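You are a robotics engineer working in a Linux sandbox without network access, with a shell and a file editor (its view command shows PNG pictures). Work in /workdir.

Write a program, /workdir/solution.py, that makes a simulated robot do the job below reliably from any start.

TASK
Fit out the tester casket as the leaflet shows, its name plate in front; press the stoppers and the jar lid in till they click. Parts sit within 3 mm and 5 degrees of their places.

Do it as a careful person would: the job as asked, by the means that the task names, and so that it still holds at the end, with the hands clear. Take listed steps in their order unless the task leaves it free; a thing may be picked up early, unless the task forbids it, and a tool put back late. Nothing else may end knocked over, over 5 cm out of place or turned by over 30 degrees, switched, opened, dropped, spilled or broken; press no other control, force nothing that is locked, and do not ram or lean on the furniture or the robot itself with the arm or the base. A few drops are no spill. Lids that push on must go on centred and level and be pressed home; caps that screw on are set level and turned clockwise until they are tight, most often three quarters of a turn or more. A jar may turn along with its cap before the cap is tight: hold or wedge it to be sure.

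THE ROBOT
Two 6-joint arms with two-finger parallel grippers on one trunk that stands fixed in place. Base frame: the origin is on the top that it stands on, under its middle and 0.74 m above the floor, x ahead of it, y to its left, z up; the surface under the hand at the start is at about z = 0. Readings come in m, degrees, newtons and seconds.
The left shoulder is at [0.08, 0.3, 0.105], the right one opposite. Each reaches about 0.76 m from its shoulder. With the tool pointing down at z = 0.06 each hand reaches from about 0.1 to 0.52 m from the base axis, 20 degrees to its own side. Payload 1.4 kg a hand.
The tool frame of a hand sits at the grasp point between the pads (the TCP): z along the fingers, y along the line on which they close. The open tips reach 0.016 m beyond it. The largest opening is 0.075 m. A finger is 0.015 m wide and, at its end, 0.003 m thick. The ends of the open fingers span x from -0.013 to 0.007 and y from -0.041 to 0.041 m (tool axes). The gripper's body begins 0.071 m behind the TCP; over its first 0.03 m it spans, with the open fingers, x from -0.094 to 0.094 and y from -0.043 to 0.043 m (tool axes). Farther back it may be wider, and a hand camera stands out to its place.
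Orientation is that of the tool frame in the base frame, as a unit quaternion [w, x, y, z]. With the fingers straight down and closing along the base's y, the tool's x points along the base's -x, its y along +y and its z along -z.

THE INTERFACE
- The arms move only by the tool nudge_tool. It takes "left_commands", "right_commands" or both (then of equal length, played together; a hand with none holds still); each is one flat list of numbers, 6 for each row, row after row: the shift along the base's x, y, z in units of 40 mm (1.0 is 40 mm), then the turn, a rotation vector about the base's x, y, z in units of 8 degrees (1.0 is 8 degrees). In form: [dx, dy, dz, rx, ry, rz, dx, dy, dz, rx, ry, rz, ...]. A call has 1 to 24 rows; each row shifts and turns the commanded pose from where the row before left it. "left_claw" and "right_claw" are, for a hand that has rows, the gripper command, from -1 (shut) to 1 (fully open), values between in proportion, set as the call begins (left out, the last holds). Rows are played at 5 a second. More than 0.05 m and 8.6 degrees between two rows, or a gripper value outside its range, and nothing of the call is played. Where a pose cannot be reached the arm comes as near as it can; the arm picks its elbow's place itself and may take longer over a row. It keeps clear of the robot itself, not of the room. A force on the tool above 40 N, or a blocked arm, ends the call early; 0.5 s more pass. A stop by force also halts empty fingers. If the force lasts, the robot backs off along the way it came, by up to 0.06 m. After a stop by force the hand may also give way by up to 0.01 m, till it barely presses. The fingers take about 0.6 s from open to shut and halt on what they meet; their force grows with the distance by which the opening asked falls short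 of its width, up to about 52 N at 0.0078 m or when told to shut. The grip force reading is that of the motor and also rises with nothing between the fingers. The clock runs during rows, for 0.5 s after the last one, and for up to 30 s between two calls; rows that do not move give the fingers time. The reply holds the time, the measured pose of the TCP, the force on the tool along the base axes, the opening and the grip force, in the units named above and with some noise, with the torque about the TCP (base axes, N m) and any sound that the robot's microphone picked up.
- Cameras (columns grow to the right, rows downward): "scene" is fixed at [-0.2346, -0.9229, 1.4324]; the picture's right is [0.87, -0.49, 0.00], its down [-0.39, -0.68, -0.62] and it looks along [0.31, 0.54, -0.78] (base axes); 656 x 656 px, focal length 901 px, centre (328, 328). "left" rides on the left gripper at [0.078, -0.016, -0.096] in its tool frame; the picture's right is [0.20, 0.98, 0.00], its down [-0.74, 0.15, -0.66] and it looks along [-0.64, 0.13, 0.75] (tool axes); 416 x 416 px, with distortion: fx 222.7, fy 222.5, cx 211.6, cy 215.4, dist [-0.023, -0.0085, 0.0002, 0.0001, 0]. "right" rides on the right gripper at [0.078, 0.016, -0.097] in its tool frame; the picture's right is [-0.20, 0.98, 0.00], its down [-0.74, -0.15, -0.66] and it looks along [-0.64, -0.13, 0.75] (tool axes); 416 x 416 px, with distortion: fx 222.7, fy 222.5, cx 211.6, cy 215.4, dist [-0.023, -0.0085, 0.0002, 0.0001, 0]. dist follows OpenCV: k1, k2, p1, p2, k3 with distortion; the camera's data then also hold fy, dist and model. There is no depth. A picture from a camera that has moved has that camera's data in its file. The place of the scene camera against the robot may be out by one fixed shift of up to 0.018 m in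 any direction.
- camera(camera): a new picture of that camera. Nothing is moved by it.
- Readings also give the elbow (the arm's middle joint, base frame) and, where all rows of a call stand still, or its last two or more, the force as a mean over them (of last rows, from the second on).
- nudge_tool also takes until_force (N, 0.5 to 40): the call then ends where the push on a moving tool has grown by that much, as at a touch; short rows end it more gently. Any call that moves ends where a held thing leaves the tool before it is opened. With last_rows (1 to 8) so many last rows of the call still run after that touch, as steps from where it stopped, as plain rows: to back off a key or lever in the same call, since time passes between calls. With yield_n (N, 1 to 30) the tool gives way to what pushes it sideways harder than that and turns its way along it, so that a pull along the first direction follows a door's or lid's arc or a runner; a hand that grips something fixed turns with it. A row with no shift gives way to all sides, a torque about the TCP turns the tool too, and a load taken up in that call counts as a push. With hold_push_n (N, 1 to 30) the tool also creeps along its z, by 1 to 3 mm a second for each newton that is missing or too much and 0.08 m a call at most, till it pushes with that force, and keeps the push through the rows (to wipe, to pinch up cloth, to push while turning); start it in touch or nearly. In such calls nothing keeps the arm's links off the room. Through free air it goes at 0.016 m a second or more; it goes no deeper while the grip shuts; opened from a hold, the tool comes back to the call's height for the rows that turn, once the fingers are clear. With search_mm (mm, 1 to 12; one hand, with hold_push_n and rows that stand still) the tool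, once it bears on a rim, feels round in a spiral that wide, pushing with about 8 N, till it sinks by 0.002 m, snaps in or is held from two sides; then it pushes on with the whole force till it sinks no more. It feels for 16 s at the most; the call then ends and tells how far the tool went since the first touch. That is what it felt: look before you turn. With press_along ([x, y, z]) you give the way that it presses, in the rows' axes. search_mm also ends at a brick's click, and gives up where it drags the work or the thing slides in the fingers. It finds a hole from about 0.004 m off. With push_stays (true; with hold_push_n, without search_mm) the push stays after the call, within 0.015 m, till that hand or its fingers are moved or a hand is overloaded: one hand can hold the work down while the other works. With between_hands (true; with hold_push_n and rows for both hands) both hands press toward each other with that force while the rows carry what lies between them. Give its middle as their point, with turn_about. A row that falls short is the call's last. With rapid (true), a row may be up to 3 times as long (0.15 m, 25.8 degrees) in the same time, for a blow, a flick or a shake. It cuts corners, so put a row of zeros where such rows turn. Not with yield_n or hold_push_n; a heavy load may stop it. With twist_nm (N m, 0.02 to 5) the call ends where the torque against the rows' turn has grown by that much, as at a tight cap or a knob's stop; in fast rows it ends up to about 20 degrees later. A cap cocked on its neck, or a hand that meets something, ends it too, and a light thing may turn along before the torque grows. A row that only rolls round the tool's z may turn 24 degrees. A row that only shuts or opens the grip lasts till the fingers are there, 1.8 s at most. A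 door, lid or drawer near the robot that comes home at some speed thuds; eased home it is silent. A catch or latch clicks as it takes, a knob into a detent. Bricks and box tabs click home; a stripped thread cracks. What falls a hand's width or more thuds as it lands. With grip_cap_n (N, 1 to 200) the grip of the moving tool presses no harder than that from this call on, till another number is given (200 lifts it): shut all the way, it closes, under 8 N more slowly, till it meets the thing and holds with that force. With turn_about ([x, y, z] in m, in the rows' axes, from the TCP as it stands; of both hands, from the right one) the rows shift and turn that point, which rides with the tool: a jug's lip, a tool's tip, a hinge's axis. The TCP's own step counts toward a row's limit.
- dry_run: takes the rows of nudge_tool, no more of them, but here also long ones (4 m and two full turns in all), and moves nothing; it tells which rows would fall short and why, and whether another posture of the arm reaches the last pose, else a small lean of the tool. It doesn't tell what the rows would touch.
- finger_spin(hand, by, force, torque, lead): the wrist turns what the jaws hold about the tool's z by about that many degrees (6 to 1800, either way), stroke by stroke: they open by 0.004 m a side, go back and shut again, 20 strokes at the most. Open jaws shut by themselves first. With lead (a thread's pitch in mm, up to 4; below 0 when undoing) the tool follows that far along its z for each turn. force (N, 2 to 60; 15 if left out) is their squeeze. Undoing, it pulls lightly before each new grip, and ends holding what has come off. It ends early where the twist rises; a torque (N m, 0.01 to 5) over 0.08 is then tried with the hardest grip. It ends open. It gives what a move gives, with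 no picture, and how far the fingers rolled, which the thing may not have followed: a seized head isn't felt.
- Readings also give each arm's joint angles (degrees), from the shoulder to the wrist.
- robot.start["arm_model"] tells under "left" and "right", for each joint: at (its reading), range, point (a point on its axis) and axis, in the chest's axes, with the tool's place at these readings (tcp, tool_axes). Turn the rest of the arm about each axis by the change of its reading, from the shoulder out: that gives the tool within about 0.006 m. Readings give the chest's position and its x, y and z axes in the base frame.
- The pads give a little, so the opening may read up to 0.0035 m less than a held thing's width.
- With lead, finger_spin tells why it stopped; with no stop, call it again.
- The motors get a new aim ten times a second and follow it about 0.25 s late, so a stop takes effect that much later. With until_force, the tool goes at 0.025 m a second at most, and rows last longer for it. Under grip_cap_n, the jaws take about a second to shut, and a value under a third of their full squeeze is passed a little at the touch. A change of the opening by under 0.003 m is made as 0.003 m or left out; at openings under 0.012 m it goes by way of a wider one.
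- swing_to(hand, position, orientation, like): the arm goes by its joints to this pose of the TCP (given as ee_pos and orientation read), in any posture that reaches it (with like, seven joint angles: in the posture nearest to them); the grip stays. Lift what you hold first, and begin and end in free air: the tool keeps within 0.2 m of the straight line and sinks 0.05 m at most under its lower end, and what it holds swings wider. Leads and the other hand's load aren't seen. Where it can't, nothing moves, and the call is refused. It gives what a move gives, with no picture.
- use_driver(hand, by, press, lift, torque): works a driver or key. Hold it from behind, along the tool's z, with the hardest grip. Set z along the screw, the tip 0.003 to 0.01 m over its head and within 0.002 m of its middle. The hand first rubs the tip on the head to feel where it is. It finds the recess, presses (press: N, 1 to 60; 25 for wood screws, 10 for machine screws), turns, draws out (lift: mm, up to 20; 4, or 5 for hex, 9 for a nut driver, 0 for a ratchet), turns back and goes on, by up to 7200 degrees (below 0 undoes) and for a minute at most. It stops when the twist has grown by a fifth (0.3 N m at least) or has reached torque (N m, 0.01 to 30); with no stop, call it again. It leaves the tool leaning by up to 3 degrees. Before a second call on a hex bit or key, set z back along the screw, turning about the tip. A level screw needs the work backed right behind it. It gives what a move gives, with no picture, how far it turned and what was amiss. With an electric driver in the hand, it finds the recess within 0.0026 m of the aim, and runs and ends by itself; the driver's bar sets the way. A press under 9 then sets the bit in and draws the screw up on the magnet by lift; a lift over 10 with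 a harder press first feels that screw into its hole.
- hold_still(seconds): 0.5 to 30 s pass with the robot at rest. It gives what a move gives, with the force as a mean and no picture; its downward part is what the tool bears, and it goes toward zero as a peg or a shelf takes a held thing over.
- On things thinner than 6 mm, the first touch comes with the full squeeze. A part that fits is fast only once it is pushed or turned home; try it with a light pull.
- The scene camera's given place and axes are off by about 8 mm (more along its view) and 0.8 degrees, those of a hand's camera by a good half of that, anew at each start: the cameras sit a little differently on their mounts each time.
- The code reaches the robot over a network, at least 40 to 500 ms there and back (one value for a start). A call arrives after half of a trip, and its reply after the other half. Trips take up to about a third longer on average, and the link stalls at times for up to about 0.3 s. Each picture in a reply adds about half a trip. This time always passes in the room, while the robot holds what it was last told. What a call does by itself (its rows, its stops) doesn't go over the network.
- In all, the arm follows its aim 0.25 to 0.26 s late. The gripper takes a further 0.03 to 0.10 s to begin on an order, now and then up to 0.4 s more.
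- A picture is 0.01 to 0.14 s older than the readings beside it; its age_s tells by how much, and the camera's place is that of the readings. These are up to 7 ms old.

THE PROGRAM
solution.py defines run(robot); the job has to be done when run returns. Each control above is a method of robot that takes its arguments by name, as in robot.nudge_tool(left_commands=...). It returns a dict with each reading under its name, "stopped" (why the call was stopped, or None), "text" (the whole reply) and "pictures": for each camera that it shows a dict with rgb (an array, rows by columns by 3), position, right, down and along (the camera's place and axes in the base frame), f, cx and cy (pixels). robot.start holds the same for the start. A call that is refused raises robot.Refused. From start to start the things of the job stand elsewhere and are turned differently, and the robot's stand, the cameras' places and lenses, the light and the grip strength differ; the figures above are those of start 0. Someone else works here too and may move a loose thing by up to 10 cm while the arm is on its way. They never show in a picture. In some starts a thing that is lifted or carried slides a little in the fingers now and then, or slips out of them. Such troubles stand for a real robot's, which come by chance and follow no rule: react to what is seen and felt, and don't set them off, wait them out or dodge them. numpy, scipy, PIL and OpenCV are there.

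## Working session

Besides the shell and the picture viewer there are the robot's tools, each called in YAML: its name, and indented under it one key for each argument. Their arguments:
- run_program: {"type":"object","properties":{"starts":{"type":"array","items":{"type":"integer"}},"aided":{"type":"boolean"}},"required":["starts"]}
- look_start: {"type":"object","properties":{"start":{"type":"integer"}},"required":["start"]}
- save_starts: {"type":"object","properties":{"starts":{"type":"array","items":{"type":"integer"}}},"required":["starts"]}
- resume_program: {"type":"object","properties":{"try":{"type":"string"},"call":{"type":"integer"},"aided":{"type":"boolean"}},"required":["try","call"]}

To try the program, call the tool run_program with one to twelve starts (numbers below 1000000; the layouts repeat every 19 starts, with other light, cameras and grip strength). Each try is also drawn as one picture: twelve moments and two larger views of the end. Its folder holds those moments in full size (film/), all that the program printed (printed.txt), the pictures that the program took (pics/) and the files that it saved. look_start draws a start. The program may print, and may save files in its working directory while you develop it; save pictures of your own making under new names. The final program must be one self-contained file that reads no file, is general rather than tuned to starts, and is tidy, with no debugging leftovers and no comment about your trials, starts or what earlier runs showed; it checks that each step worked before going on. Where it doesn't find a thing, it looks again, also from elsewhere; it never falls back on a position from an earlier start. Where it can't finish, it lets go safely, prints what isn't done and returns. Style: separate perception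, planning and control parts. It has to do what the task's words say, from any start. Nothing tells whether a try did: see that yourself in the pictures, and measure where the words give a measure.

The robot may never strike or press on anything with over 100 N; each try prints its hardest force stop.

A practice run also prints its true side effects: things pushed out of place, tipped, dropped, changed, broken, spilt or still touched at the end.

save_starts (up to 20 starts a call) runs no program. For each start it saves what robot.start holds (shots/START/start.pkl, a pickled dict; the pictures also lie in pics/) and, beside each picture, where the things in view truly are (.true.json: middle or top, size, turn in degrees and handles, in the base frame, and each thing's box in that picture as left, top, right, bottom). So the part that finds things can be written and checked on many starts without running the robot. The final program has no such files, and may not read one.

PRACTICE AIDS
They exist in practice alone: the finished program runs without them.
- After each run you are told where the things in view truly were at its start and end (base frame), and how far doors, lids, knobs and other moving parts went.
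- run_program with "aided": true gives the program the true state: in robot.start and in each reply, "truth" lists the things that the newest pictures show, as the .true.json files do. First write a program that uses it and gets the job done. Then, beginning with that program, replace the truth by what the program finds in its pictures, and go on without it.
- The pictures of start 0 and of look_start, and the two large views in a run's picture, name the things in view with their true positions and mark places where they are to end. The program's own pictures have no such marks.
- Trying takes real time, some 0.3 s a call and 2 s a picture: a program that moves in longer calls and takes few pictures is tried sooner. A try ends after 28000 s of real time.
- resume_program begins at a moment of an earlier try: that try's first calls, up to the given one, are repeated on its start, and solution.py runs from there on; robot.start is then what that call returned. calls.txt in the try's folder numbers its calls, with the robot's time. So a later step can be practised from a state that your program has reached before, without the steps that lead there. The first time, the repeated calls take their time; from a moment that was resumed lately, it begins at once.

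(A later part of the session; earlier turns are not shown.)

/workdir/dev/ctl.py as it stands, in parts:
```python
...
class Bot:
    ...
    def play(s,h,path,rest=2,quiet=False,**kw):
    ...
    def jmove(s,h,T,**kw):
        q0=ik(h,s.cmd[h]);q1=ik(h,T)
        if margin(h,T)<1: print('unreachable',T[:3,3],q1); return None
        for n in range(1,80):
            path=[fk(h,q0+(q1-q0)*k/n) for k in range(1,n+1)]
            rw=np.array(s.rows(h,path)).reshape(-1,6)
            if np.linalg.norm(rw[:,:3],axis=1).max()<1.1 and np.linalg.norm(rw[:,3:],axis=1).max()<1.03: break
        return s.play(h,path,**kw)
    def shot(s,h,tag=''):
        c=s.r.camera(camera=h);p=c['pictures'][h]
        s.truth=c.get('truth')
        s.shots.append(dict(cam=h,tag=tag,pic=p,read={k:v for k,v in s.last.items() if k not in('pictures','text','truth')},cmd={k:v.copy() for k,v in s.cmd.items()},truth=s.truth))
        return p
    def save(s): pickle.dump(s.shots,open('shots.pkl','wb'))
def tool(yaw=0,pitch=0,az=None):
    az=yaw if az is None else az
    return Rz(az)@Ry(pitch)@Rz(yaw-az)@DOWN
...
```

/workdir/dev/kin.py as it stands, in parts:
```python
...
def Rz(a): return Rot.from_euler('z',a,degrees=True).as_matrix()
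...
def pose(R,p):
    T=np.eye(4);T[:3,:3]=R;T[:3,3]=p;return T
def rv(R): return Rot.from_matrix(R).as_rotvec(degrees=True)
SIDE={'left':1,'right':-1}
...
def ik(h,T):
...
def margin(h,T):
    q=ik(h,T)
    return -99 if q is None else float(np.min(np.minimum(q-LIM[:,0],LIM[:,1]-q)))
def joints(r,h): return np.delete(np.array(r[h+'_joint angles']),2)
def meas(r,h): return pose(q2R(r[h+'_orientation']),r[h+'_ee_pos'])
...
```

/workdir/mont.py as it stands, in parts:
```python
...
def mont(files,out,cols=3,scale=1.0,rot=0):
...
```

View /workdir/v/a.png

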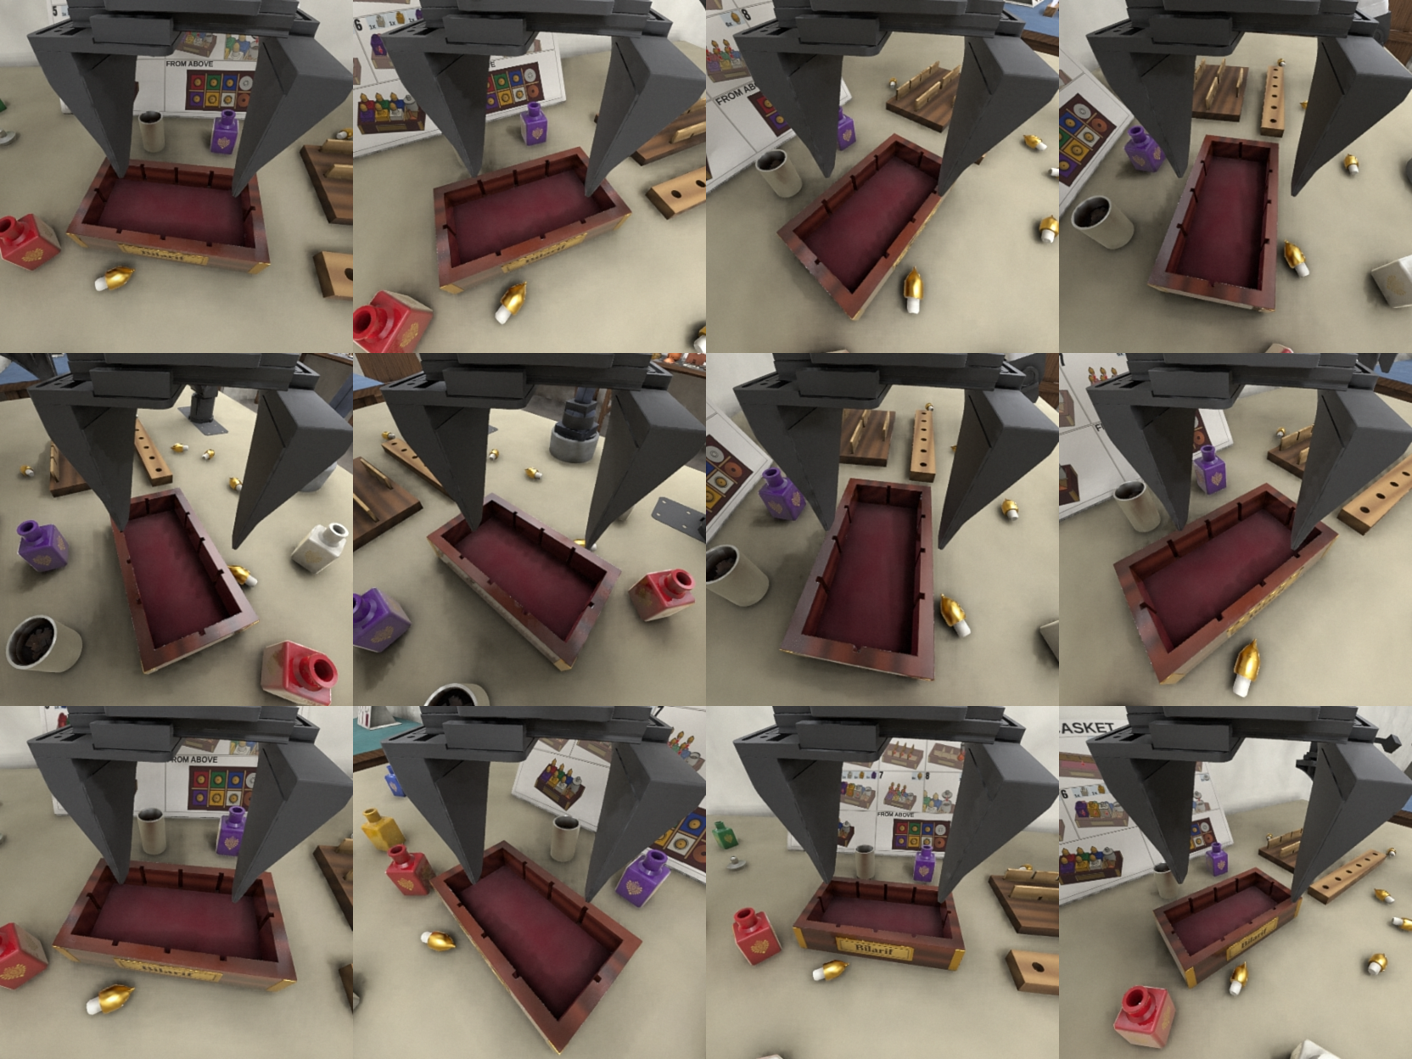

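View /workdir/v/b.png

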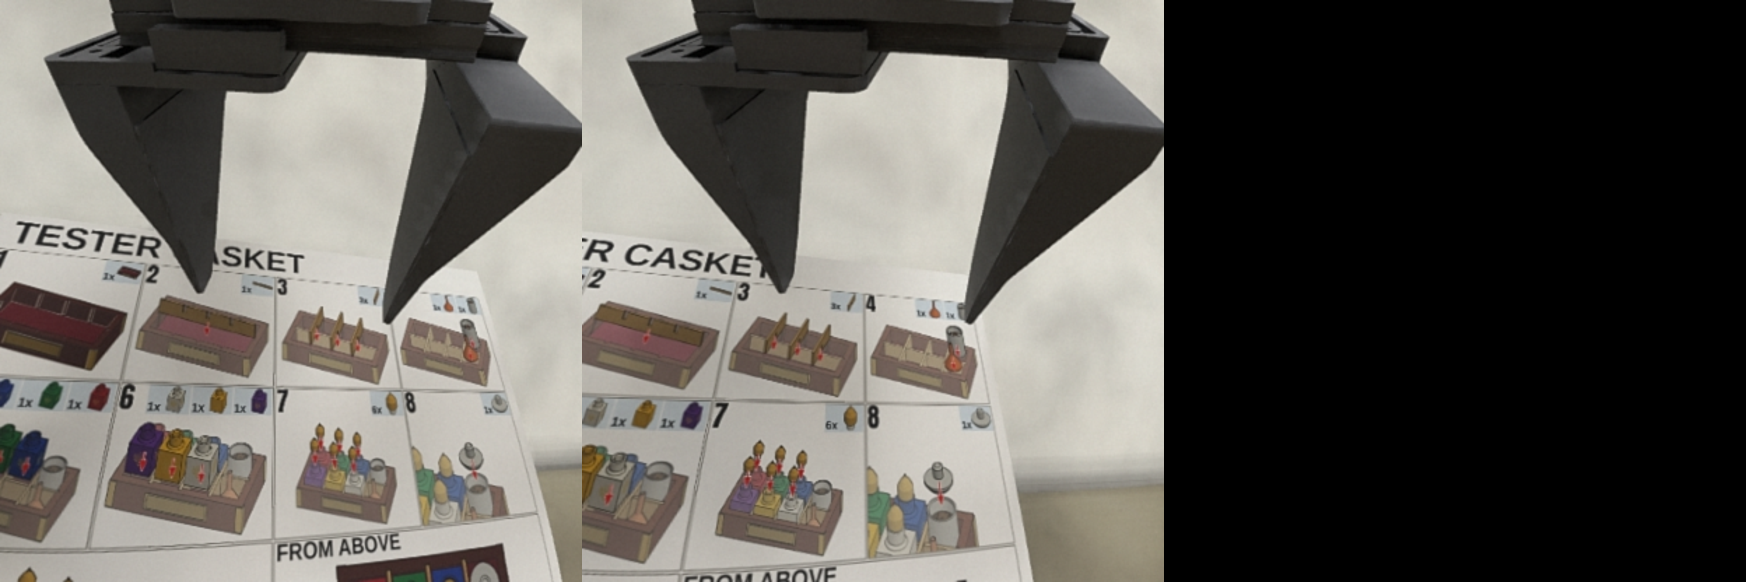

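View /workdir/v/c.png

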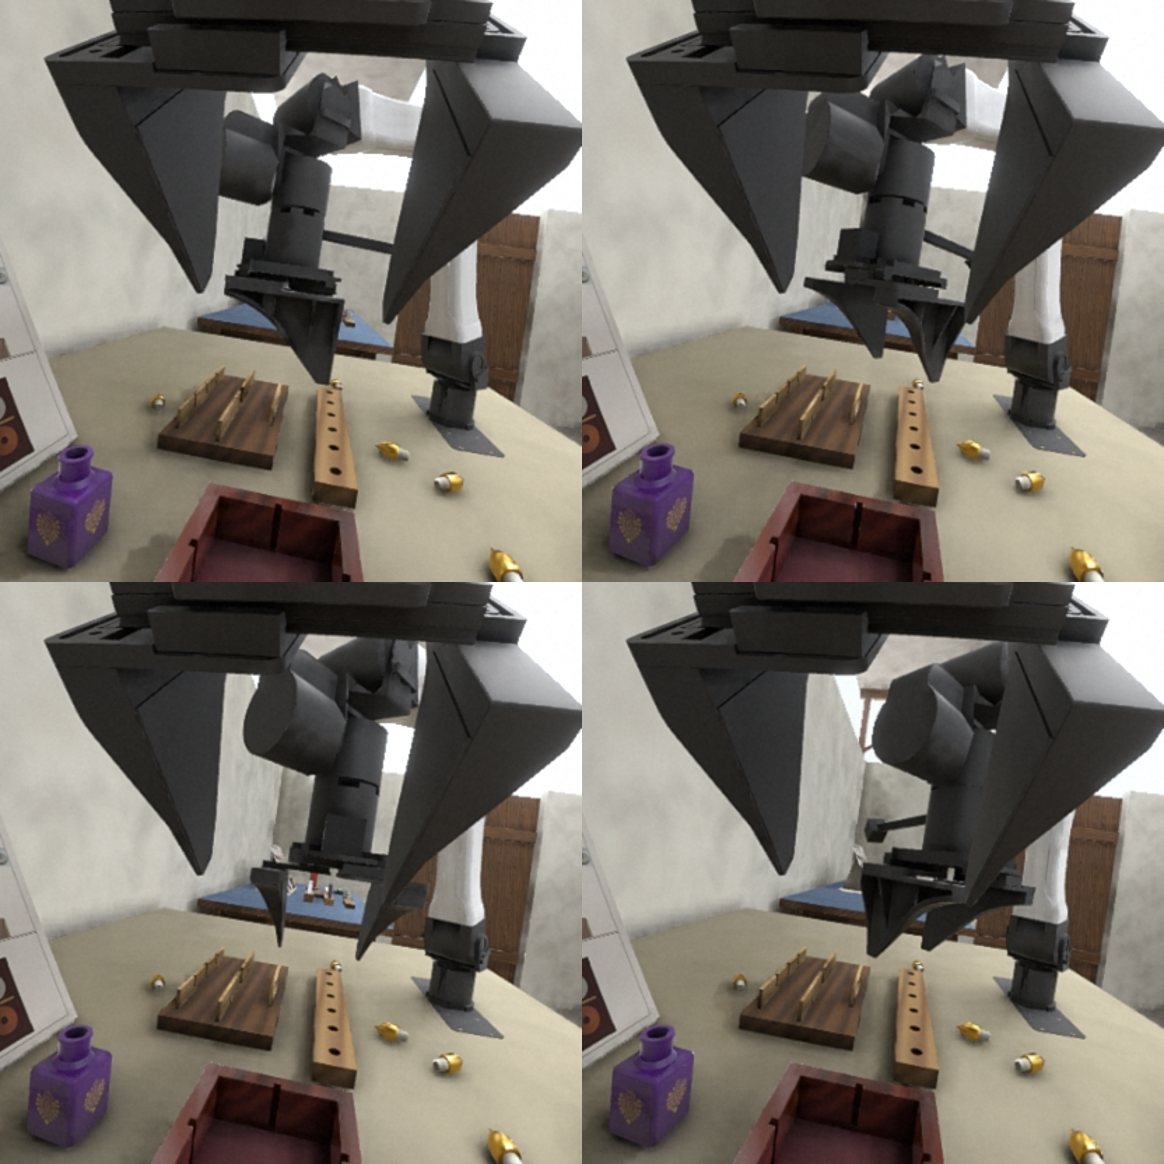

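View /workdir/v/d.png

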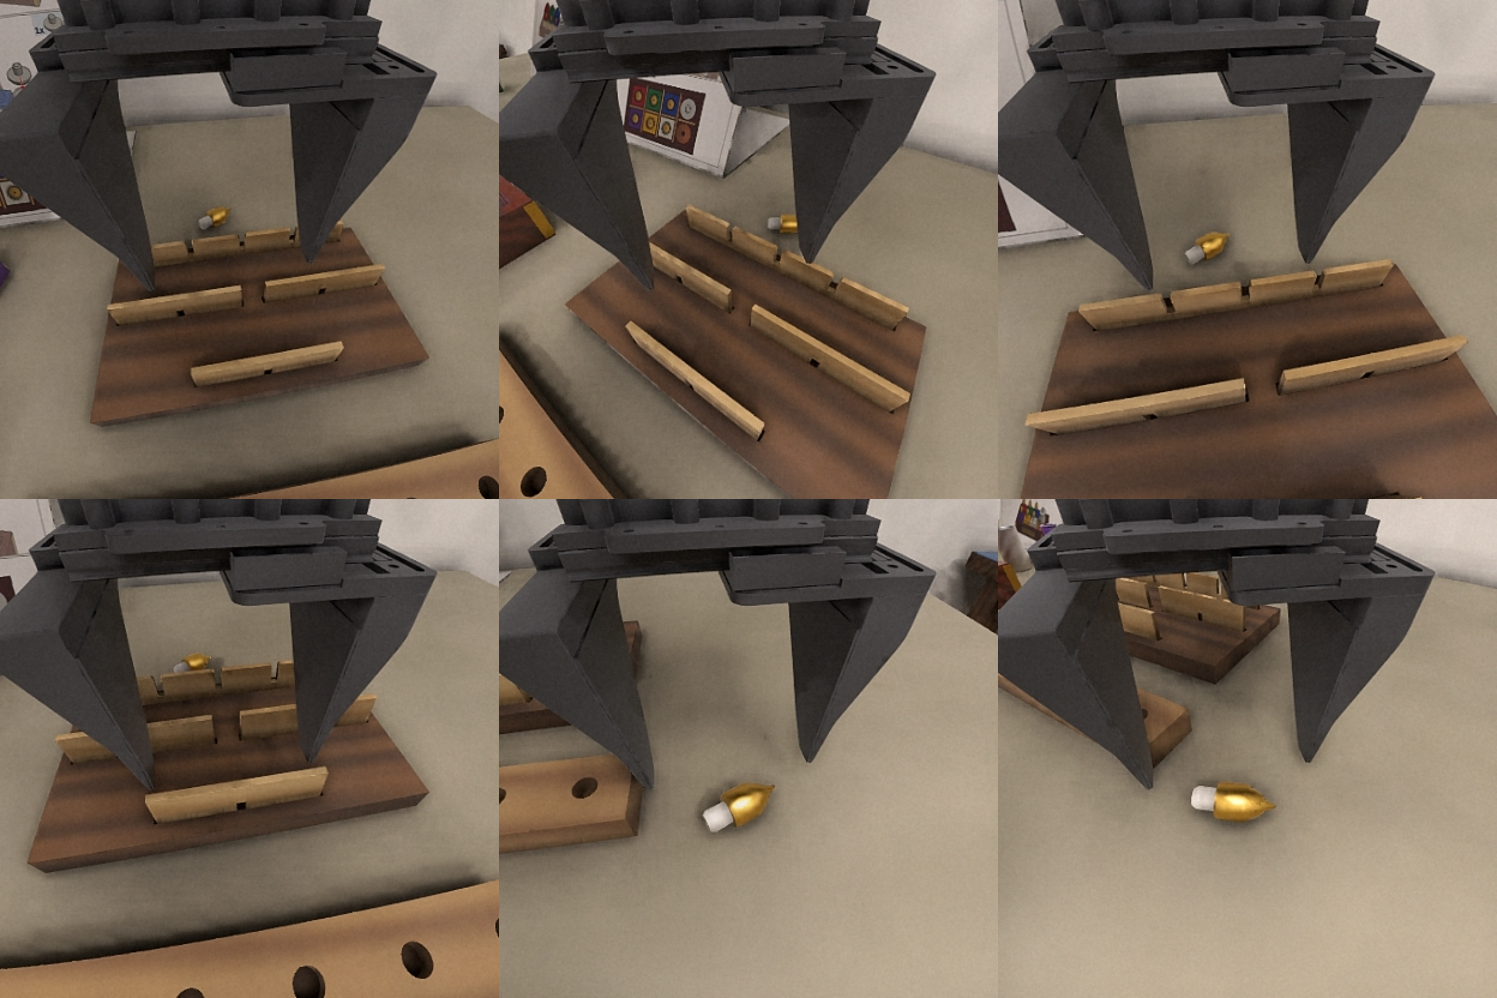

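```bash
cd /workdir
cat > dev/vis.py <<'EOF'
from kin import *
import cv2
from scipy import ndimage as ndi
class View:
    def __init__(s,pic,T=None):
        s.rgb=pic['rgb']; s.f=np.array([pic['f'],pic.get('fy',pic['f'])]); s.c=np.array([pic['cx'],pic['cy']])-OFF
        s.dist=np.array(pic.get('dist',np.zeros(5)),float)
        R=np.c_[pic['right'],pic['down'],pic['along']]; R=Rot.from_matrix(R).as_matrix()
        s.T=pose(R,pic['position']) if T is None else T
        s.img=cv2.GaussianBlur(np.log(s.rgb.astype(np.float32)+20),(0,0),.6)
        s.free=np.ones(s.rgb.shape[:2],bool)
    def proj(s,P,T=None):
        T=s.T if T is None else T
        Q=(P-T[:3,3])@T[:3,:3]; z=np.maximum(Q[...,2],1e-3); x=Q[...,0]/z;y=Q[...,1]/z
        k1,k2,p1,p2,_=s.dist; r2=np.minimum(x*x+y*y,2.5); k=1+k1*r2+k2*r2*r2
        return np.stack([x*k+2*p1*x*y+p2*(r2+2*x*x),y*k+p1*(r2+2*y*y)+2*p2*x*y],-1)*s.f+s.c
    def rays(s,uv):
        K=np.array([[s.f[0],0,s.c[0]],[0,s.f[1],s.c[1]],[0,0,1]])
        xy=cv2.undistortPoints(np.asarray(uv,float).reshape(-1,1,2),K,s.dist).reshape(-1,2)
        return np.c_[xy,np.ones(len(xy))]@s.T[:3,:3].T
    def hit(s,uv,z):
        d=s.rays(uv);return s.T[:3,3]+d*((z-s.T[2,3])/d[:,2:3])
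    def sample(s,uv,img=None):
        uv=uv.astype(np.float32);sh=uv.shape[:-1];uv=uv.reshape(sh[0],-1,2)
        o=cv2.remap(s.img if img is None else img,uv[...,0],uv[...,1],cv2.INTER_CUBIC,borderMode=cv2.BORDER_REPLICATE)
        return o.reshape(sh+o.shape[2:])
    def ok(s,uv):
        H,W=s.free.shape;i=np.round(uv).astype(int)
        return (i[...,0]>2)&(i[...,0]<W-3)&(i[...,1]>2)&(i[...,1]<H-3)&s.free[np.clip(i[...,1],0,H-1),np.clip(i[...,0],0,W-1)]
OFF=0.5
def tf(T,P): return P@T[:3,:3].T+T[:3,3]
def inv(T): return pose(T[:3,:3].T,-T[:3,:3].T@T[:3,3])
def delta(x): return pose(Rot.from_rotvec(x[3:]).as_matrix(),x[:3])
def seg(a,b,step=.003,trim=.002):
    a=np.array(a,float);b=np.array(b,float);L=np.linalg.norm(b-a);t=(b-a)/L
    u=np.linspace(trim,L-trim,max(2,int(L/step)))
    return np.c_[a+u[:,None]*t,np.tile(t,(len(u),1))]
def search(v,uv,n,r):
    o=np.arange(-r-1,r+1.01,.5);t=n[:,::-1]*[1,-1]
    G=uv[:,None,None]+o[None,:,None,None]*n[:,None,None]+np.array([-1,0,1.])[None,None,:,None]*t[:,None,None]
    p=v.sample(G).mean(2); g=np.linalg.norm(p[:,2:]-p[:,:-2],axis=-1); o=o[1:-1]
    pk=(g[:,1:-1]>=g[:,:-2])&(g[:,1:-1]>g[:,2:])
    sc=np.where(pk,np.sqrt(g[:,1:-1])*np.exp(-.5*(o[1:-1]/r)**2),0); k=sc.argmax(1)+1;i=np.arange(len(k))
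    a,b,c=g[i,k-1],g[i,k],g[i,k+1]
    return o[k]+.25*(a-c)/np.minimum(a-2*b+c,-1e-6)*(sc.max(1)>0),b*(sc.max(1)>0)
def match(v,E,T,r):
    P=tf(T,E[:,:3]);uv=v.proj(P);t=v.proj(P+1e-4*E[:,3:6]@T[:3,:3].T)-uv;t/=np.linalg.norm(t,axis=1)[:,None]+1e-12
    n=t[:,::-1]*[-1,1]; d,g=search(v,uv,n,r)
    k=v.ok(uv)&(g>.04)
    return k,uv+d[:,None]*n,n,g
def fit(v,model,T,sig,radii=(8,6,4,3,2,1.5)):
    T0=T;x=np.zeros(6)
    for r in radii:
        T=T0@delta(x);E=model(tf(inv(T),v.T[:3,3]));k,m,n,g=match(v,E,T,r);E=E[k];m=m[k];n=n[k]
        f=lambda x:((v.proj(tf(T0@delta(x),E[:,:3]))-m)*n).sum(1)
        for it in range(4):
            e=f(x);J=np.stack([(f(x+1e-5*d)-e)/1e-5 for d in np.eye(6)],1)
            w=1/(1+(e/(r/4))**2)**2/(r/2)**2
            H=J.T@(J*w[:,None])+np.diag(1/sig**2);x=x-np.linalg.solve(H,J.T@(w*e)+x/sig**2)
    e=f(x)
    return T0@delta(x),dict(e=e,E=E,m=m,n=n,H=H,good=(abs(e)<.7).sum()/max(1,k.size),rms=np.sqrt(np.mean(np.minimum(e**2,.5))))
def draw(v,items,S=3,crop=None):
    im=cv2.resize(v.rgb,None,fx=S,fy=S,interpolation=cv2.INTER_CUBIC)
    for uv,col in items:
        for p in uv: 
            if np.abs(p).max()<2000: cv2.circle(im,tuple(int(a) for a in np.round(((p+.5)*S-.5)*16)),12,col,-1,cv2.LINE_AA,4)
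    if crop is not None: 
        x0,y0,x1,y1=[int(max(0,a)*S) for a in crop]; im=im[y0:y1,x0:x1]
    return np.ascontiguousarray(im)
EOF
cat > dev/t1.py <<'EOF'
from vis import *
import pickle,sys
sys.path.insert(0,'/workdir');from mont import mont
S=[s for s in pickle.load(open('/workdir/runs/004_start14/shots.pkl','rb')) if s['tag']=='casket']
def casket(c,a=.093,b=.051,ai=.082,bi=.040,h=.041):
    E=[]
    for sx,sy in((1,1),(-1,1),(-1,-1),(1,-1)):
        nx,ny=-sy,sx
        E.append(seg([a*sx,b*sy,h],[a*nx,b*ny,h]));E.append(seg([ai*sx,bi*sy,h],[ai*nx,bi*ny,h]))
    for s in(1,-1):
        if c[0]*s>a+.02:E.append(seg([a*s,-b,0],[a*s,b,0]))
        if c[1]*s>b+.02:E.append(seg([-a,b*s,0],[a,b*s,0]))
        for t in(1,-1):
            if (c[0]*s>a)!=(c[1]*t>b):E.append(seg([a*s,b*t,0],[a*s,b*t,h]))
    return np.vstack(E)
C=pose(Rz(-90),[.3,.1,0]);out=[];res=[]
allv=np.stack([s['pic']['rgb'] for s in S]).astype(float)
fm=ndi.binary_dilation(ndi.binary_opening((allv.max((0,3))<125)&(np.ptp(allv,axis=3).max(0)<22),iterations=2),iterations=3)
for s in S:
    v=View(s['pic']);v.free=~fm
    best=None
    r=v.rgb.astype(float);red=((r[...,0]>1.3*r[...,1])&(r[...,0]<150)).astype(np.float32)
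    E=casket(tf(inv(C),v.T[:3,3]))
    cands=[]
    for dx in np.arange(-.024,.025,.008):
      for dy in np.arange(-.024,.025,.008):
        T=C@delta(np.array([dx,dy,0,0,0,0]));T,i=fit(v,casket,T,np.array([.02]*3+[.08]*3),(6,4,2));cands.append((i['good'],dx,dy,T))
    T,i=fit(v,casket,max(cands,key=lambda c:c[0])[3],np.array([.02]*3+[.08]*3),(2,2,1.5,1.5))
    Tc=C@inv(T)@v.T; M=meas(s['read'],'left');X=inv(M)@v.T; Tt=Tc@inv(X)
    print(f"{i['good']:.2f} {i['rms']:.2f}",joints(s['read'],'left'),'dp',np.round((Tt[:3,3]-M[:3,3])*1e3,1),'dr',np.round(rv(Tt[:3,:3]@M[:3,:3].T),1),'dq',np.round(ik('left',Tt)-ik('left',M),1))
    out.append(draw(v,[(v.proj(tf(T,casket(tf(inv(T),v.T[:3,3]))[:,:3])),(0,255,0)),(v.proj(tf(C,E[:,:3])),(0,0,255))],2,(40,0,380,260)))
    res.append((s,Tc))
pickle.dump(res,open('/workdir/v/res.pkl','wb'))
mont([out[i] for i in(0,3,7,9)],'/workdir/v/a.png',2,.9,180)
EOF
cd dev; time python3 t1.py
```

```text
0.57 0.43 [39.8 14.8 88.2 77.4 89.4 39.6] dp [-2.  -2.6 -4. ] dr [ 4.   2.  -0.7] dq [ 1.5  4.1 -3.8  4.   1.7  0.8]
0.49 0.47 [41.2 14.4 88.8 77.2 89.6 11.8] dp [-3.2  0.3  6.4] dr [7.1 3.5 1.9] dq [ 1.4  6.3 -8.1  9.2  2.7  3.5]
0.60 0.45 [ 42.8  12.7  90.7  77.2  89.8 -16.7] dp [ 8.9  8.6 -2.5] dr [ 0.4  4.9 -2.9] dq [-3.1  3.9 -3.6  3.9 -2.6 -6.1]
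0.64 0.40 [ 43.9  10.   93.7  76.7  89.8 -45.8] dp [ 7.8  6.7 -0. ] dr [ 0.6  3.9 -2.6] dq [-2.6  3.1 -3.5  3.8 -2.  -5.3]
0.51 0.45 [ 43.8   7.4  96.4  76.5  89.8 -75.9] dp [2.  4.3 0.9] dr [ 1.  -3.1 -2.4] dq [ 0.8 -2.2  2.7 -2.1  2.9 -1.6]
0.53 0.41 [  42.7    5.3   98.8   76.2   89.8 -107.4] dp [8.5 9.9 5.5] dr [ 2.4 -1.1 -3.1] dq [-1.3  0.1 -0.9  1.5  2.6 -4.4]
0.61 0.38 [ 45.   12.   97.   71.3  89.8 -45.2] dp [ 2.6 18.  -0.2] dr [ 1.   0.8 -2.6] dq [-2.3 -1.4  2.   0.8  0.2 -4.9]
0.41 0.49 [42.  15.5 92.6 71.8 89.8 -3.9] dp [-11.4   8.9   1.3] dr [ 4.1 -2.1 -0.5] dq [ 2.5 -1.9  2.5  0.8  4.4  2.1]
0.38 0.50 [37.4 15.5 92.7 71.7 89.8 36.9] dp [-5.3  4.9  4.2] dr [-1.8  2.8 -1.1] dq [-1.5 -0.4  0.1  1.6 -3.1 -2.7]
0.49 0.41 [35.3 13.  94.1 72.5 89.8 74.3] dp [-22.    4.9  -0.7] dr [ 2.2  0.6 -2.8] dq [ 2.5 -2.5  3.   1.2  1.4 -0.3]
0.67 0.30 [ 53.1  -1.9 100.9  72.3 101.4  52.5] dp [ 0.6 20.7 -8.6] dr [ 2.8  0.6 -2.4] dq [-2.  -1.5  3.3 -0.2  0.6 -4.6]
0.84 0.34 [ 43.7 -14.4 108.2  71.3  90.1  -1.4] dp [ 2.4  6.8 -8.7] dr [ 2.1  0.2 -2.7] dq [-0.6  0.5  1.6 -0.5  0.6 -3.6]
0.50 0.51 [ 29.3  -6.  104.7  73.8  77.1 -59.6] dp [-1.5  6.2 -4.8] dr [-0.2 -0.8 -1.8] dq [-1.  -1.6  2.5 -1.1 -0.2 -2.9]
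0.48 0.49 [34.  25.1 79.6 83.2 84.2 33.5] dp [ 0.1 10.4  4.4] dr [-4.1  0.8 -1.8] dq [-2.7 -2.3  2.5 -1.2 -3.3 -5. ]
0.85 0.29 [42.2 26.8 76.9 85.6 90.  -2.2] dp [ 2.5  7.4 -7.7] dr [ 1.2  0.2 -2.4] dq [-0.3  0.1  1.9 -1.1  1.2 -2.6]
0.54 0.45 [39.7 14.5 88.3 77.6 90.  38.9] dp [-2.   1.5 -6.1] dr [ 3.1  1.5 -1.8] dq [ 0.9  2.6 -1.5  2.1  1.4 -0.8]
real	0m10.894s
user	0m10.826s
sys	0m0.220s
```

View /workdir/v/a.png

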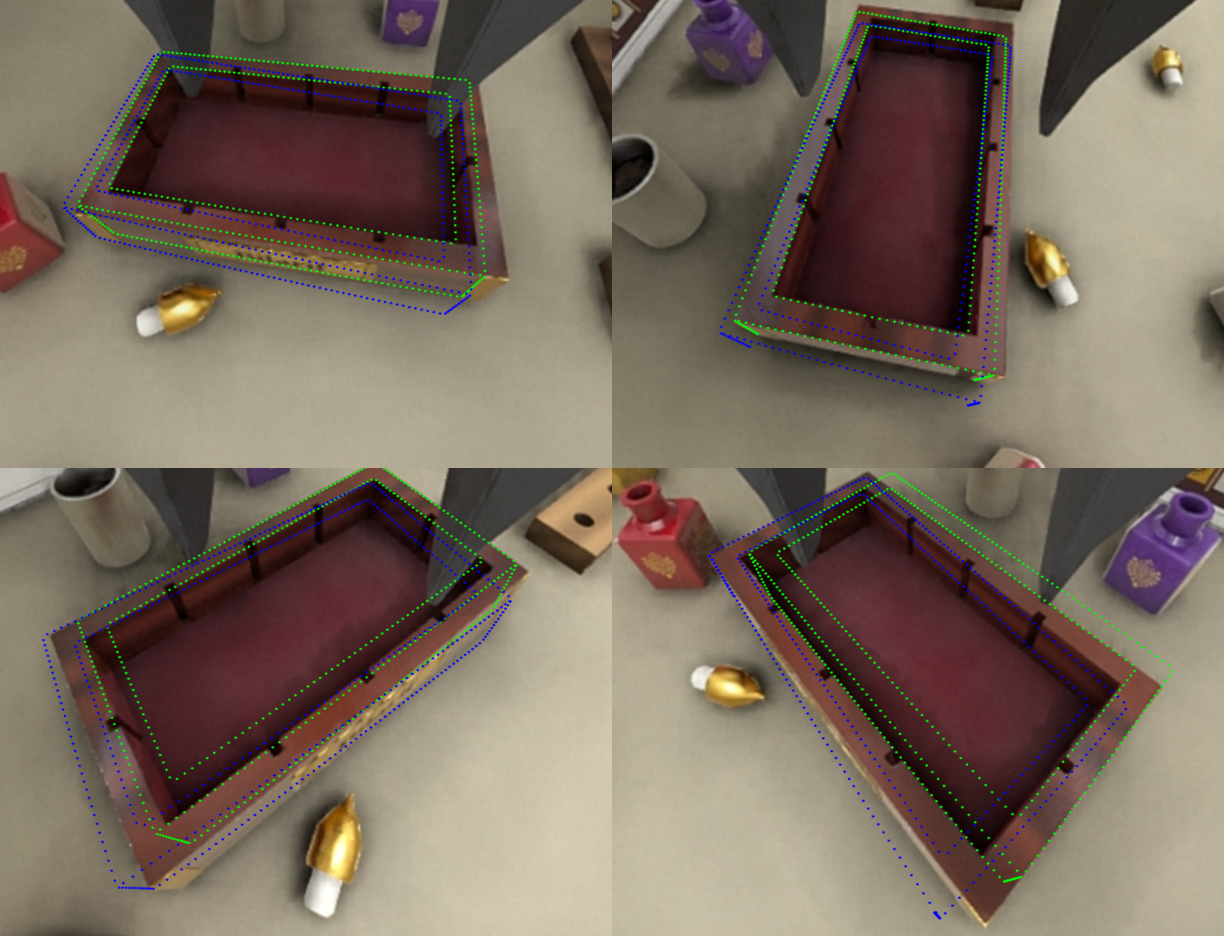

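```bash
cd /workdir; cat >> dev/vis.py <<'EOF'
NB=12
def chamfer(v,th=.035):
    if hasattr(v,'dt'): return v.dt
    im=cv2.GaussianBlur(v.img,(0,0),.6)
    gx=cv2.Sobel(im,cv2.CV_32F,1,0)/8;gy=cv2.Sobel(im,cv2.CV_32F,0,1)/8
    a=(gx*gx).mean(2);b=(gx*gy).mean(2);c=(gy*gy).mean(2)
    ang=.5*np.arctan2(2*b,a-c);mag=np.sqrt(np.hypot(a-c,2*b))
    Y,X=np.mgrid[:mag.shape[0],:mag.shape[1]].astype(np.float32);cx=np.cos(ang);sy=np.sin(ang)
    e=(mag>th)&(mag>=cv2.remap(mag,X+cx,Y+sy,cv2.INTER_LINEAR))&(mag>=cv2.remap(mag,X-cx,Y-sy,cv2.INTER_LINEAR))&v.free
    v.edge=e
    v.dt=np.stack([cv2.distanceTransform((~(e&(np.cos(2*(ang-k*np.pi/NB))>np.cos(np.radians(36))))).astype(np.uint8),cv2.DIST_L2,3) for k in range(NB)])
    return v.dt
def cscore(v,E,Ts,sig):
    dt=chamfer(v);P=np.einsum('nij,mj->nmi',Ts[:,:3,:3],E[:,:3])+Ts[:,None,:3,3];D=np.einsum('nij,mj->nmi',Ts[:,:3,:3],E[:,3:6])
    uv=v.proj(P);t=v.proj(P+1e-3*D)-uv;k=np.round((np.arctan2(t[...,1],t[...,0])/np.pi+.5)*NB).astype(int)%NB
    ok=v.ok(uv);i=np.clip(np.round(uv).astype(int),0,dt.shape[1]-1)
    return np.where(ok,np.exp(-.5*(dt[k,i[...,1],i[...,0]]/sig)**2),.35).mean(1)
def deltas(X):
    T=np.tile(np.eye(4),(len(X),1,1));T[:,:3,:3]=Rot.from_rotvec(X[:,3:]).as_matrix();T[:,:3,3]=X[:,:3];return T
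def locate(v,model,T,sig,n=3000,keep=6):
    rng=np.random.default_rng(0);E=model(tf(inv(T),v.T[:3,3]));E=E[::max(1,len(E)//90)]
    X=rng.normal(size=(n,6))*sig;sc=cscore(v,E,T@deltas(X),2.)
    for shrink,s in((.3,1.5),(.12,1.2)):
        top=X[np.argsort(-sc)[:30]];X=np.repeat(top,n//60,0);X=X+rng.normal(size=X.shape)*sig*shrink;sc=cscore(v,E,T@deltas(X),s)
    c=[fit(v,model,T@delta(x),sig,(3,2,1.5,1.5)) for x in X[np.argsort(-sc)[:keep]]]
    return max(c,key=lambda c:c[1]['good'])
EOF
cd dev; python3 - <<'EOF'
s=open('t1.py').read()
a=s.index("    cands=[]");b=s.index("    Tc=C@inv")
s=s[:a]+"    T,i=locate(v,casket,C,np.array([.008,.008,.008,.025,.025,.04]))\n"+s[b:]
s=s.replace("(v.proj(tf(C,E[:,:3])),(0,0,255))","").replace("2,.9,180","2,.75,180")
open('t1.py','w').write(s)
EOF
time python3 t1.py
```

```text
0.82 0.30 [39.8 14.8 88.2 77.4 89.4 39.6] dp [-1.1  7.6 -9.4] dr [ 1.8  0.4 -2.7] dq [-0.   0.4  1.8 -0.7  1.1 -2.7]
0.85 0.29 [41.2 14.4 88.8 77.2 89.6 11.8] dp [ 1.3  7.9 -9. ] dr [ 1.7  0.2 -2.5] dq [-0.3  0.3  1.9 -0.9  1.2 -2.7]
0.79 0.30 [ 42.8  12.7  90.7  77.2  89.8 -16.7] dp [ 3.   7.4 -9.2] dr [ 1.4 -0.1 -2.4] dq [-0.4  0.1  2.2 -1.4  1.1 -2.8]
0.90 0.31 [ 43.9  10.   93.7  76.7  89.8 -45.8] dp [ 5.   5.5 -9.1] dr [ 1.1  0.4 -2.5] dq [-0.8  0.7  1.5 -1.1  0.6 -3.3]
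0.76 0.35 [ 43.8   7.4  96.4  76.5  89.8 -75.9] dp [ 5.5  2.4 -8.6] dr [ 1.6  1.1 -2.7] dq [-0.7  1.8  0.   0.   0.5 -3.4]
0.85 0.31 [  42.7    5.3   98.8   76.2   89.8 -107.4] dp [ 3.1 -0.8 -9.3] dr [ 1.5  1.1 -2.8] dq [-0.2  1.9 -0.  -0.   0.4 -2.9]
0.87 0.31 [ 45.   12.   97.   71.3  89.8 -45.2] dp [ 5.4  5.9 -8.9] dr [ 1.3  0.5 -2.5] dq [-0.9  1.   1.  -0.8  0.6 -3.4]
0.87 0.29 [42.  15.5 92.6 71.8 89.8 -3.9] dp [ 2.2  6.1 -8.4] dr [ 1.6  0.2 -2.8] dq [-0.1  0.7  1.2 -0.7  1.1 -2.9]
0.77 0.31 [37.4 15.5 92.7 71.7 89.8 36.9] dp [-1.7  6.7 -9. ] dr [ 1.7  0.4 -2.8] dq [ 0.1  0.5  1.5 -0.7  1.1 -2.7]
0.85 0.28 [35.3 13.  94.1 72.5 89.8 74.3] dp [-4.7  4.1 -9.9] dr [ 2.   0.3 -2.8] dq [ 0.7  0.6  1.4 -0.5  1.5 -2. ]
0.84 0.33 [ 53.1  -1.9 100.9  72.3 101.4  52.5] dp [ 1.  10.3 -9.9] dr [ 2.4  0.3 -2.6] dq [-0.7 -0.   2.2 -0.8  0.8 -3.5]
0.90 0.31 [ 43.7 -14.4 108.2  71.3  90.1  -1.4] dp [  2.4   6.5 -10.6] dr [ 2.1 -0.3 -2.7] dq [-0.2  0.1  2.3 -1.2  1.  -3.3]
0.86 0.37 [ 29.3  -6.  104.7  73.8  77.1 -59.6] dp [ 2.2  1.9 -9.3] dr [ 1.  -0.1 -2.6] dq [ 0.   0.6  1.5 -1.1  0.6 -2.7]
0.82 0.29 [34.  25.1 79.6 83.2 84.2 33.5] dp [-1.2  6.9 -7.8] dr [ 0.9  0.2 -2.5] dq [-0.1  0.   1.8 -1.   1.1 -2.5]
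0.85 0.29 [42.2 26.8 76.9 85.6 90.  -2.2] dp [ 2.5  7.4 -7.7] dr [ 1.1  0.2 -2.4] dq [-0.3  0.1  1.9 -1.2  1.2 -2.6]
0.83 0.29 [39.7 14.5 88.3 77.6 90.  38.9] dp [-1.9  6.8 -9.1] dr [ 1.9  0.4 -2.9] dq [ 0.2  0.4  1.7 -0.6  1.2 -2.7]
real	0m6.157s
user	0m6.092s
sys	0m0.288s
```

View /workdir/v/a.png

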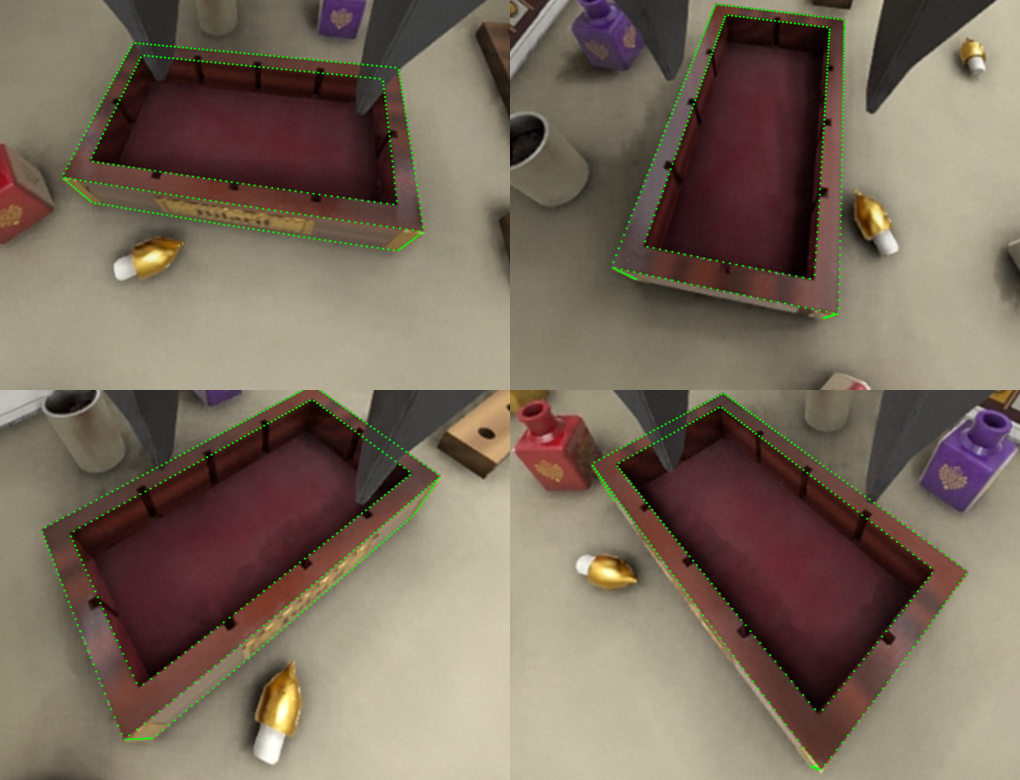

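```bash
cd /workdir
cat > solution.py <<'EOF'
import sys; sys.path.insert(0,'/workdir/dev')
from ctl import *
def run(robot):
    b=Bot(robot)
    b.play('left',[b.cmd['left']]); b.play('right',[b.cmd['right']])
    c=np.array([t for t in b.truth if 'casket' in t['name']][0]['centre'])
    rng=np.random.default_rng(1)
    G=np.array([[0,0,.016],[.094,0,-.08],[-.094,.05,-.071],[-.094,-.05,-.071],[0,.04,.016],[0,-.04,.016]])
    for h in SIDE:
        s=SIDE[h];home=b.cmd[h].copy();qs=[]
        for w in (1,.5,0,-.5,-1,1):
            b.play(h,[b.cmd[h]],rest=4,quiet=True,**{h+'_claw':w});b.shot(h,'finger')
        while len(qs)<30:
            R=Rot.from_rotvec(np.r_[rng.normal(size=2)*22,0],degrees=True).as_matrix()@tool(rng.uniform(-180,180))
            a=np.array([-.64+.2,.133*s,.754+.15])+rng.normal(size=3)*.08;a/=np.linalg.norm(a)
            T=pose(R,c-R@(np.array([.078,-.016*s,-.0965])+a*rng.uniform(.19,.33)))
            P=G@R.T+T[:3,3];W=T[:3,3]+R@[-.044,0,-.17]
            if margin(h,T)>3 and P[:,2].min()>.1 and P[:,0].min()>.1 and W[0]>.11 and (P[:,1]*s).min()>-.12 and P[:,0].max()<.48: qs.append(T)
        while qs:
            q=ik(h,b.cmd[h]);k=int(np.argmin([np.abs(ik(h,T)-q).max() for T in qs]));T=qs.pop(k)
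            r=b.jmove(h,T,quiet=True);b.shot(h,'casket')
        b.jmove(h,home,quiet=True)
    b.save()
EOF
```

```text
(no output)
```

run_program:
  starts: [1,7]
  aided: true

```text
start 1: the program ran to its end; ended at 170 s after 148 calls; force stops 0; side effects: none; picture: runs/005_start1/film.png
truly, at the start (base frame, m): tester casket middle [0.213, -0.003, 0.021], turned -70.0 degrees; long divider middle [0.427, -0.303, 0.022], turned -91.0 degrees; short divider middle [0.379, -0.251, 0.022], turned -91.0 degrees; short divider middle [0.378, -0.355, 0.022], turned -91.0 degrees; short divider middle [0.331, -0.302, 0.022], turned -91.0 degrees; red decanter middle [0.375, 0.001, 0.032], turned -59.0 degrees; green decanter middle [0.029, 0.096, 0.032], turned -15.0 degrees; blue decanter middle [0.157, 0.275, 0.032], turned -113.0 degrees; purple decanter middle [0.339, 0.073, 0.032], turned -56.0 degrees; yellow decanter middle [0.475, 0.265, 0.032], turned 46.0 degrees; white decanter middle [0.237, 0.279, 0.032], turned -128.0 degrees; oudh jar middle [0.405, -0.067, 0.028], turned -14.0 degrees; copper funnel middle [0.528, 0.186, 0.028], turned 101.0 degrees; decanter stopper middle [0.341, -0.113, 0.009], turned -179.0 degrees; decanter stopper middle [0.342, -0.077, 0.009], turned -126.0 degrees; decanter stopper middle [0.167, -0.346, 0.009], turned -39.0 degrees
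truly, at the end (base frame, m): tester casket middle [0.213, -0.003, 0.021], turned -70.0 degrees; long divider middle [0.427, -0.303, 0.022], turned -91.0 degrees; short divider middle [0.379, -0.251, 0.022], turned -91.0 degrees; short divider middle [0.378, -0.355, 0.022], turned -91.0 degrees; short divider middle [0.331, -0.302, 0.022], turned -91.0 degrees; red decanter middle [0.375, 0.001, 0.032], turned -59.0 degrees; green decanter middle [0.029, 0.096, 0.032], turned -15.0 degrees; blue decanter middle [0.157, 0.275, 0.032], turned -113.0 degrees; purple decanter middle [0.339, 0.073, 0.032], turned -56.0 degrees; yellow decanter middle [0.475, 0.265, 0.032], turned 46.0 degrees; white decanter middle [0.237, 0.279, 0.032], turned -128.0 degrees; oudh jar middle [0.405, -0.067, 0.028], turned -14.0 degrees; copper funnel middle [0.528, 0.186, 0.028], turned 101.0 degrees; decanter stopper middle [0.341, -0.113, 0.009], turned -179.0 degrees; decanter stopper middle [0.342, -0.077, 0.009], turned -126.0 degrees; decanter stopper middle [0.167, -0.346, 0.009], turned -39.0 degrees
1.3 left cmd [0.3983 0.2949 0.1164] dp [ 0.1 -0.3  0. ] dr [0. 0. 0.] dq [ 0.  -0.  -0.  -0.1 -0.   0. ] F [-0.4, 0.2, 0.4] 0.075 0.1
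2.6 right cmd [ 0.3966 -0.2957  0.1241] dp [ 0.1  0.3 -0.1] dr [0. 0. 0.] dq [ 0.1  0.  -0.   0.   0.1  0.1] F [-0.1, 0.3, 0.2] 0.075 0.0

start 7: the program ran to its end; ended at 147 s after 148 calls; force stops 0; side effects: none; picture: runs/005_start7/film.png
truly, at the start (base frame, m): tester casket middle [0.34, -0.002, 0.021], turned -91.0 degrees; long divider middle [0.468, -0.289, 0.022], turned -95.0 degrees; short divider middle [0.424, -0.233, 0.022], turned -95.0 degrees; short divider middle [0.416, -0.337, 0.022], turned -95.0 degrees; short divider middle [0.372, -0.281, 0.022], turned -95.0 degrees; red decanter middle [0.197, -0.089, 0.032], turned 41.0 degrees; green decanter middle [0.232, -0.205, 0.032], turned 162.0 degrees; blue decanter middle [0.453, 0.003, 0.032], turned -175.0 degrees; purple decanter middle [0.385, 0.184, 0.032], turned 161.0 degrees; yellow decanter middle [0.282, 0.266, 0.032], turned 140.0 degrees; white decanter middle [0.494, 0.236, 0.032], turned 47.0 degrees; oudh jar middle [0.243, 0.133, 0.028], turned -97.0 degrees; copper funnel middle [0.452, 0.38, 0.028], turned 117.0 degrees; decanter stopper middle [0.474, -0.126, 0.009], turned -86.0 degrees; decanter stopper middle [0.229, -0.032, 0.009], turned 133.0 degrees; decanter stopper middle [0.527, -0.356, 0.009], turned 84.0 degrees
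truly, at the end (base frame, m): tester casket middle [0.34, -0.002, 0.021], turned -91.0 degrees; long divider middle [0.468, -0.289, 0.022], turned -95.0 degrees; short divider middle [0.424, -0.233, 0.022], turned -95.0 degrees; short divider middle [0.416, -0.337, 0.022], turned -95.0 degrees; short divider middle [0.372, -0.281, 0.022], turned -95.0 degrees; red decanter middle [0.197, -0.089, 0.032], turned 41.0 degrees; green decanter middle [0.232, -0.205, 0.032], turned 162.0 degrees; blue decanter middle [0.453, 0.003, 0.032], turned -175.0 degrees; purple decanter middle [0.385, 0.184, 0.032], turned 161.0 degrees; yellow decanter middle [0.282, 0.266, 0.032], turned 140.0 degrees; white decanter middle [0.494, 0.236, 0.032], turned 47.0 degrees; oudh jar middle [0.243, 0.133, 0.028], turned -97.0 degrees; copper funnel middle [0.452, 0.38, 0.028], turned 117.0 degrees; decanter stopper middle [0.474, -0.126, 0.009], turned -86.0 degrees; decanter stopper middle [0.229, -0.032, 0.009], turned 133.0 degrees; decanter stopper middle [0.527, -0.356, 0.009], turned 84.0 degrees
1.2 left cmd [0.3934 0.2957 0.1218] dp [ 0.  -0.2  0. ] dr [-0.  -0.  -0.1] dq [ 0.  -0.   0.1 -0.1 -0.  -0.1] F [-0.5, -0.5, 0.5] 0.075 0.1
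2.4 right cmd [ 0.3968 -0.2956  0.1243] dp [ 0.   0.2 -0.1] dr [0. 0. 0.] dq [-0.  -0.   0.  -0.1  0.1 -0.1] F [0.6, 0.0, -0.4] 0.075 0.1
```

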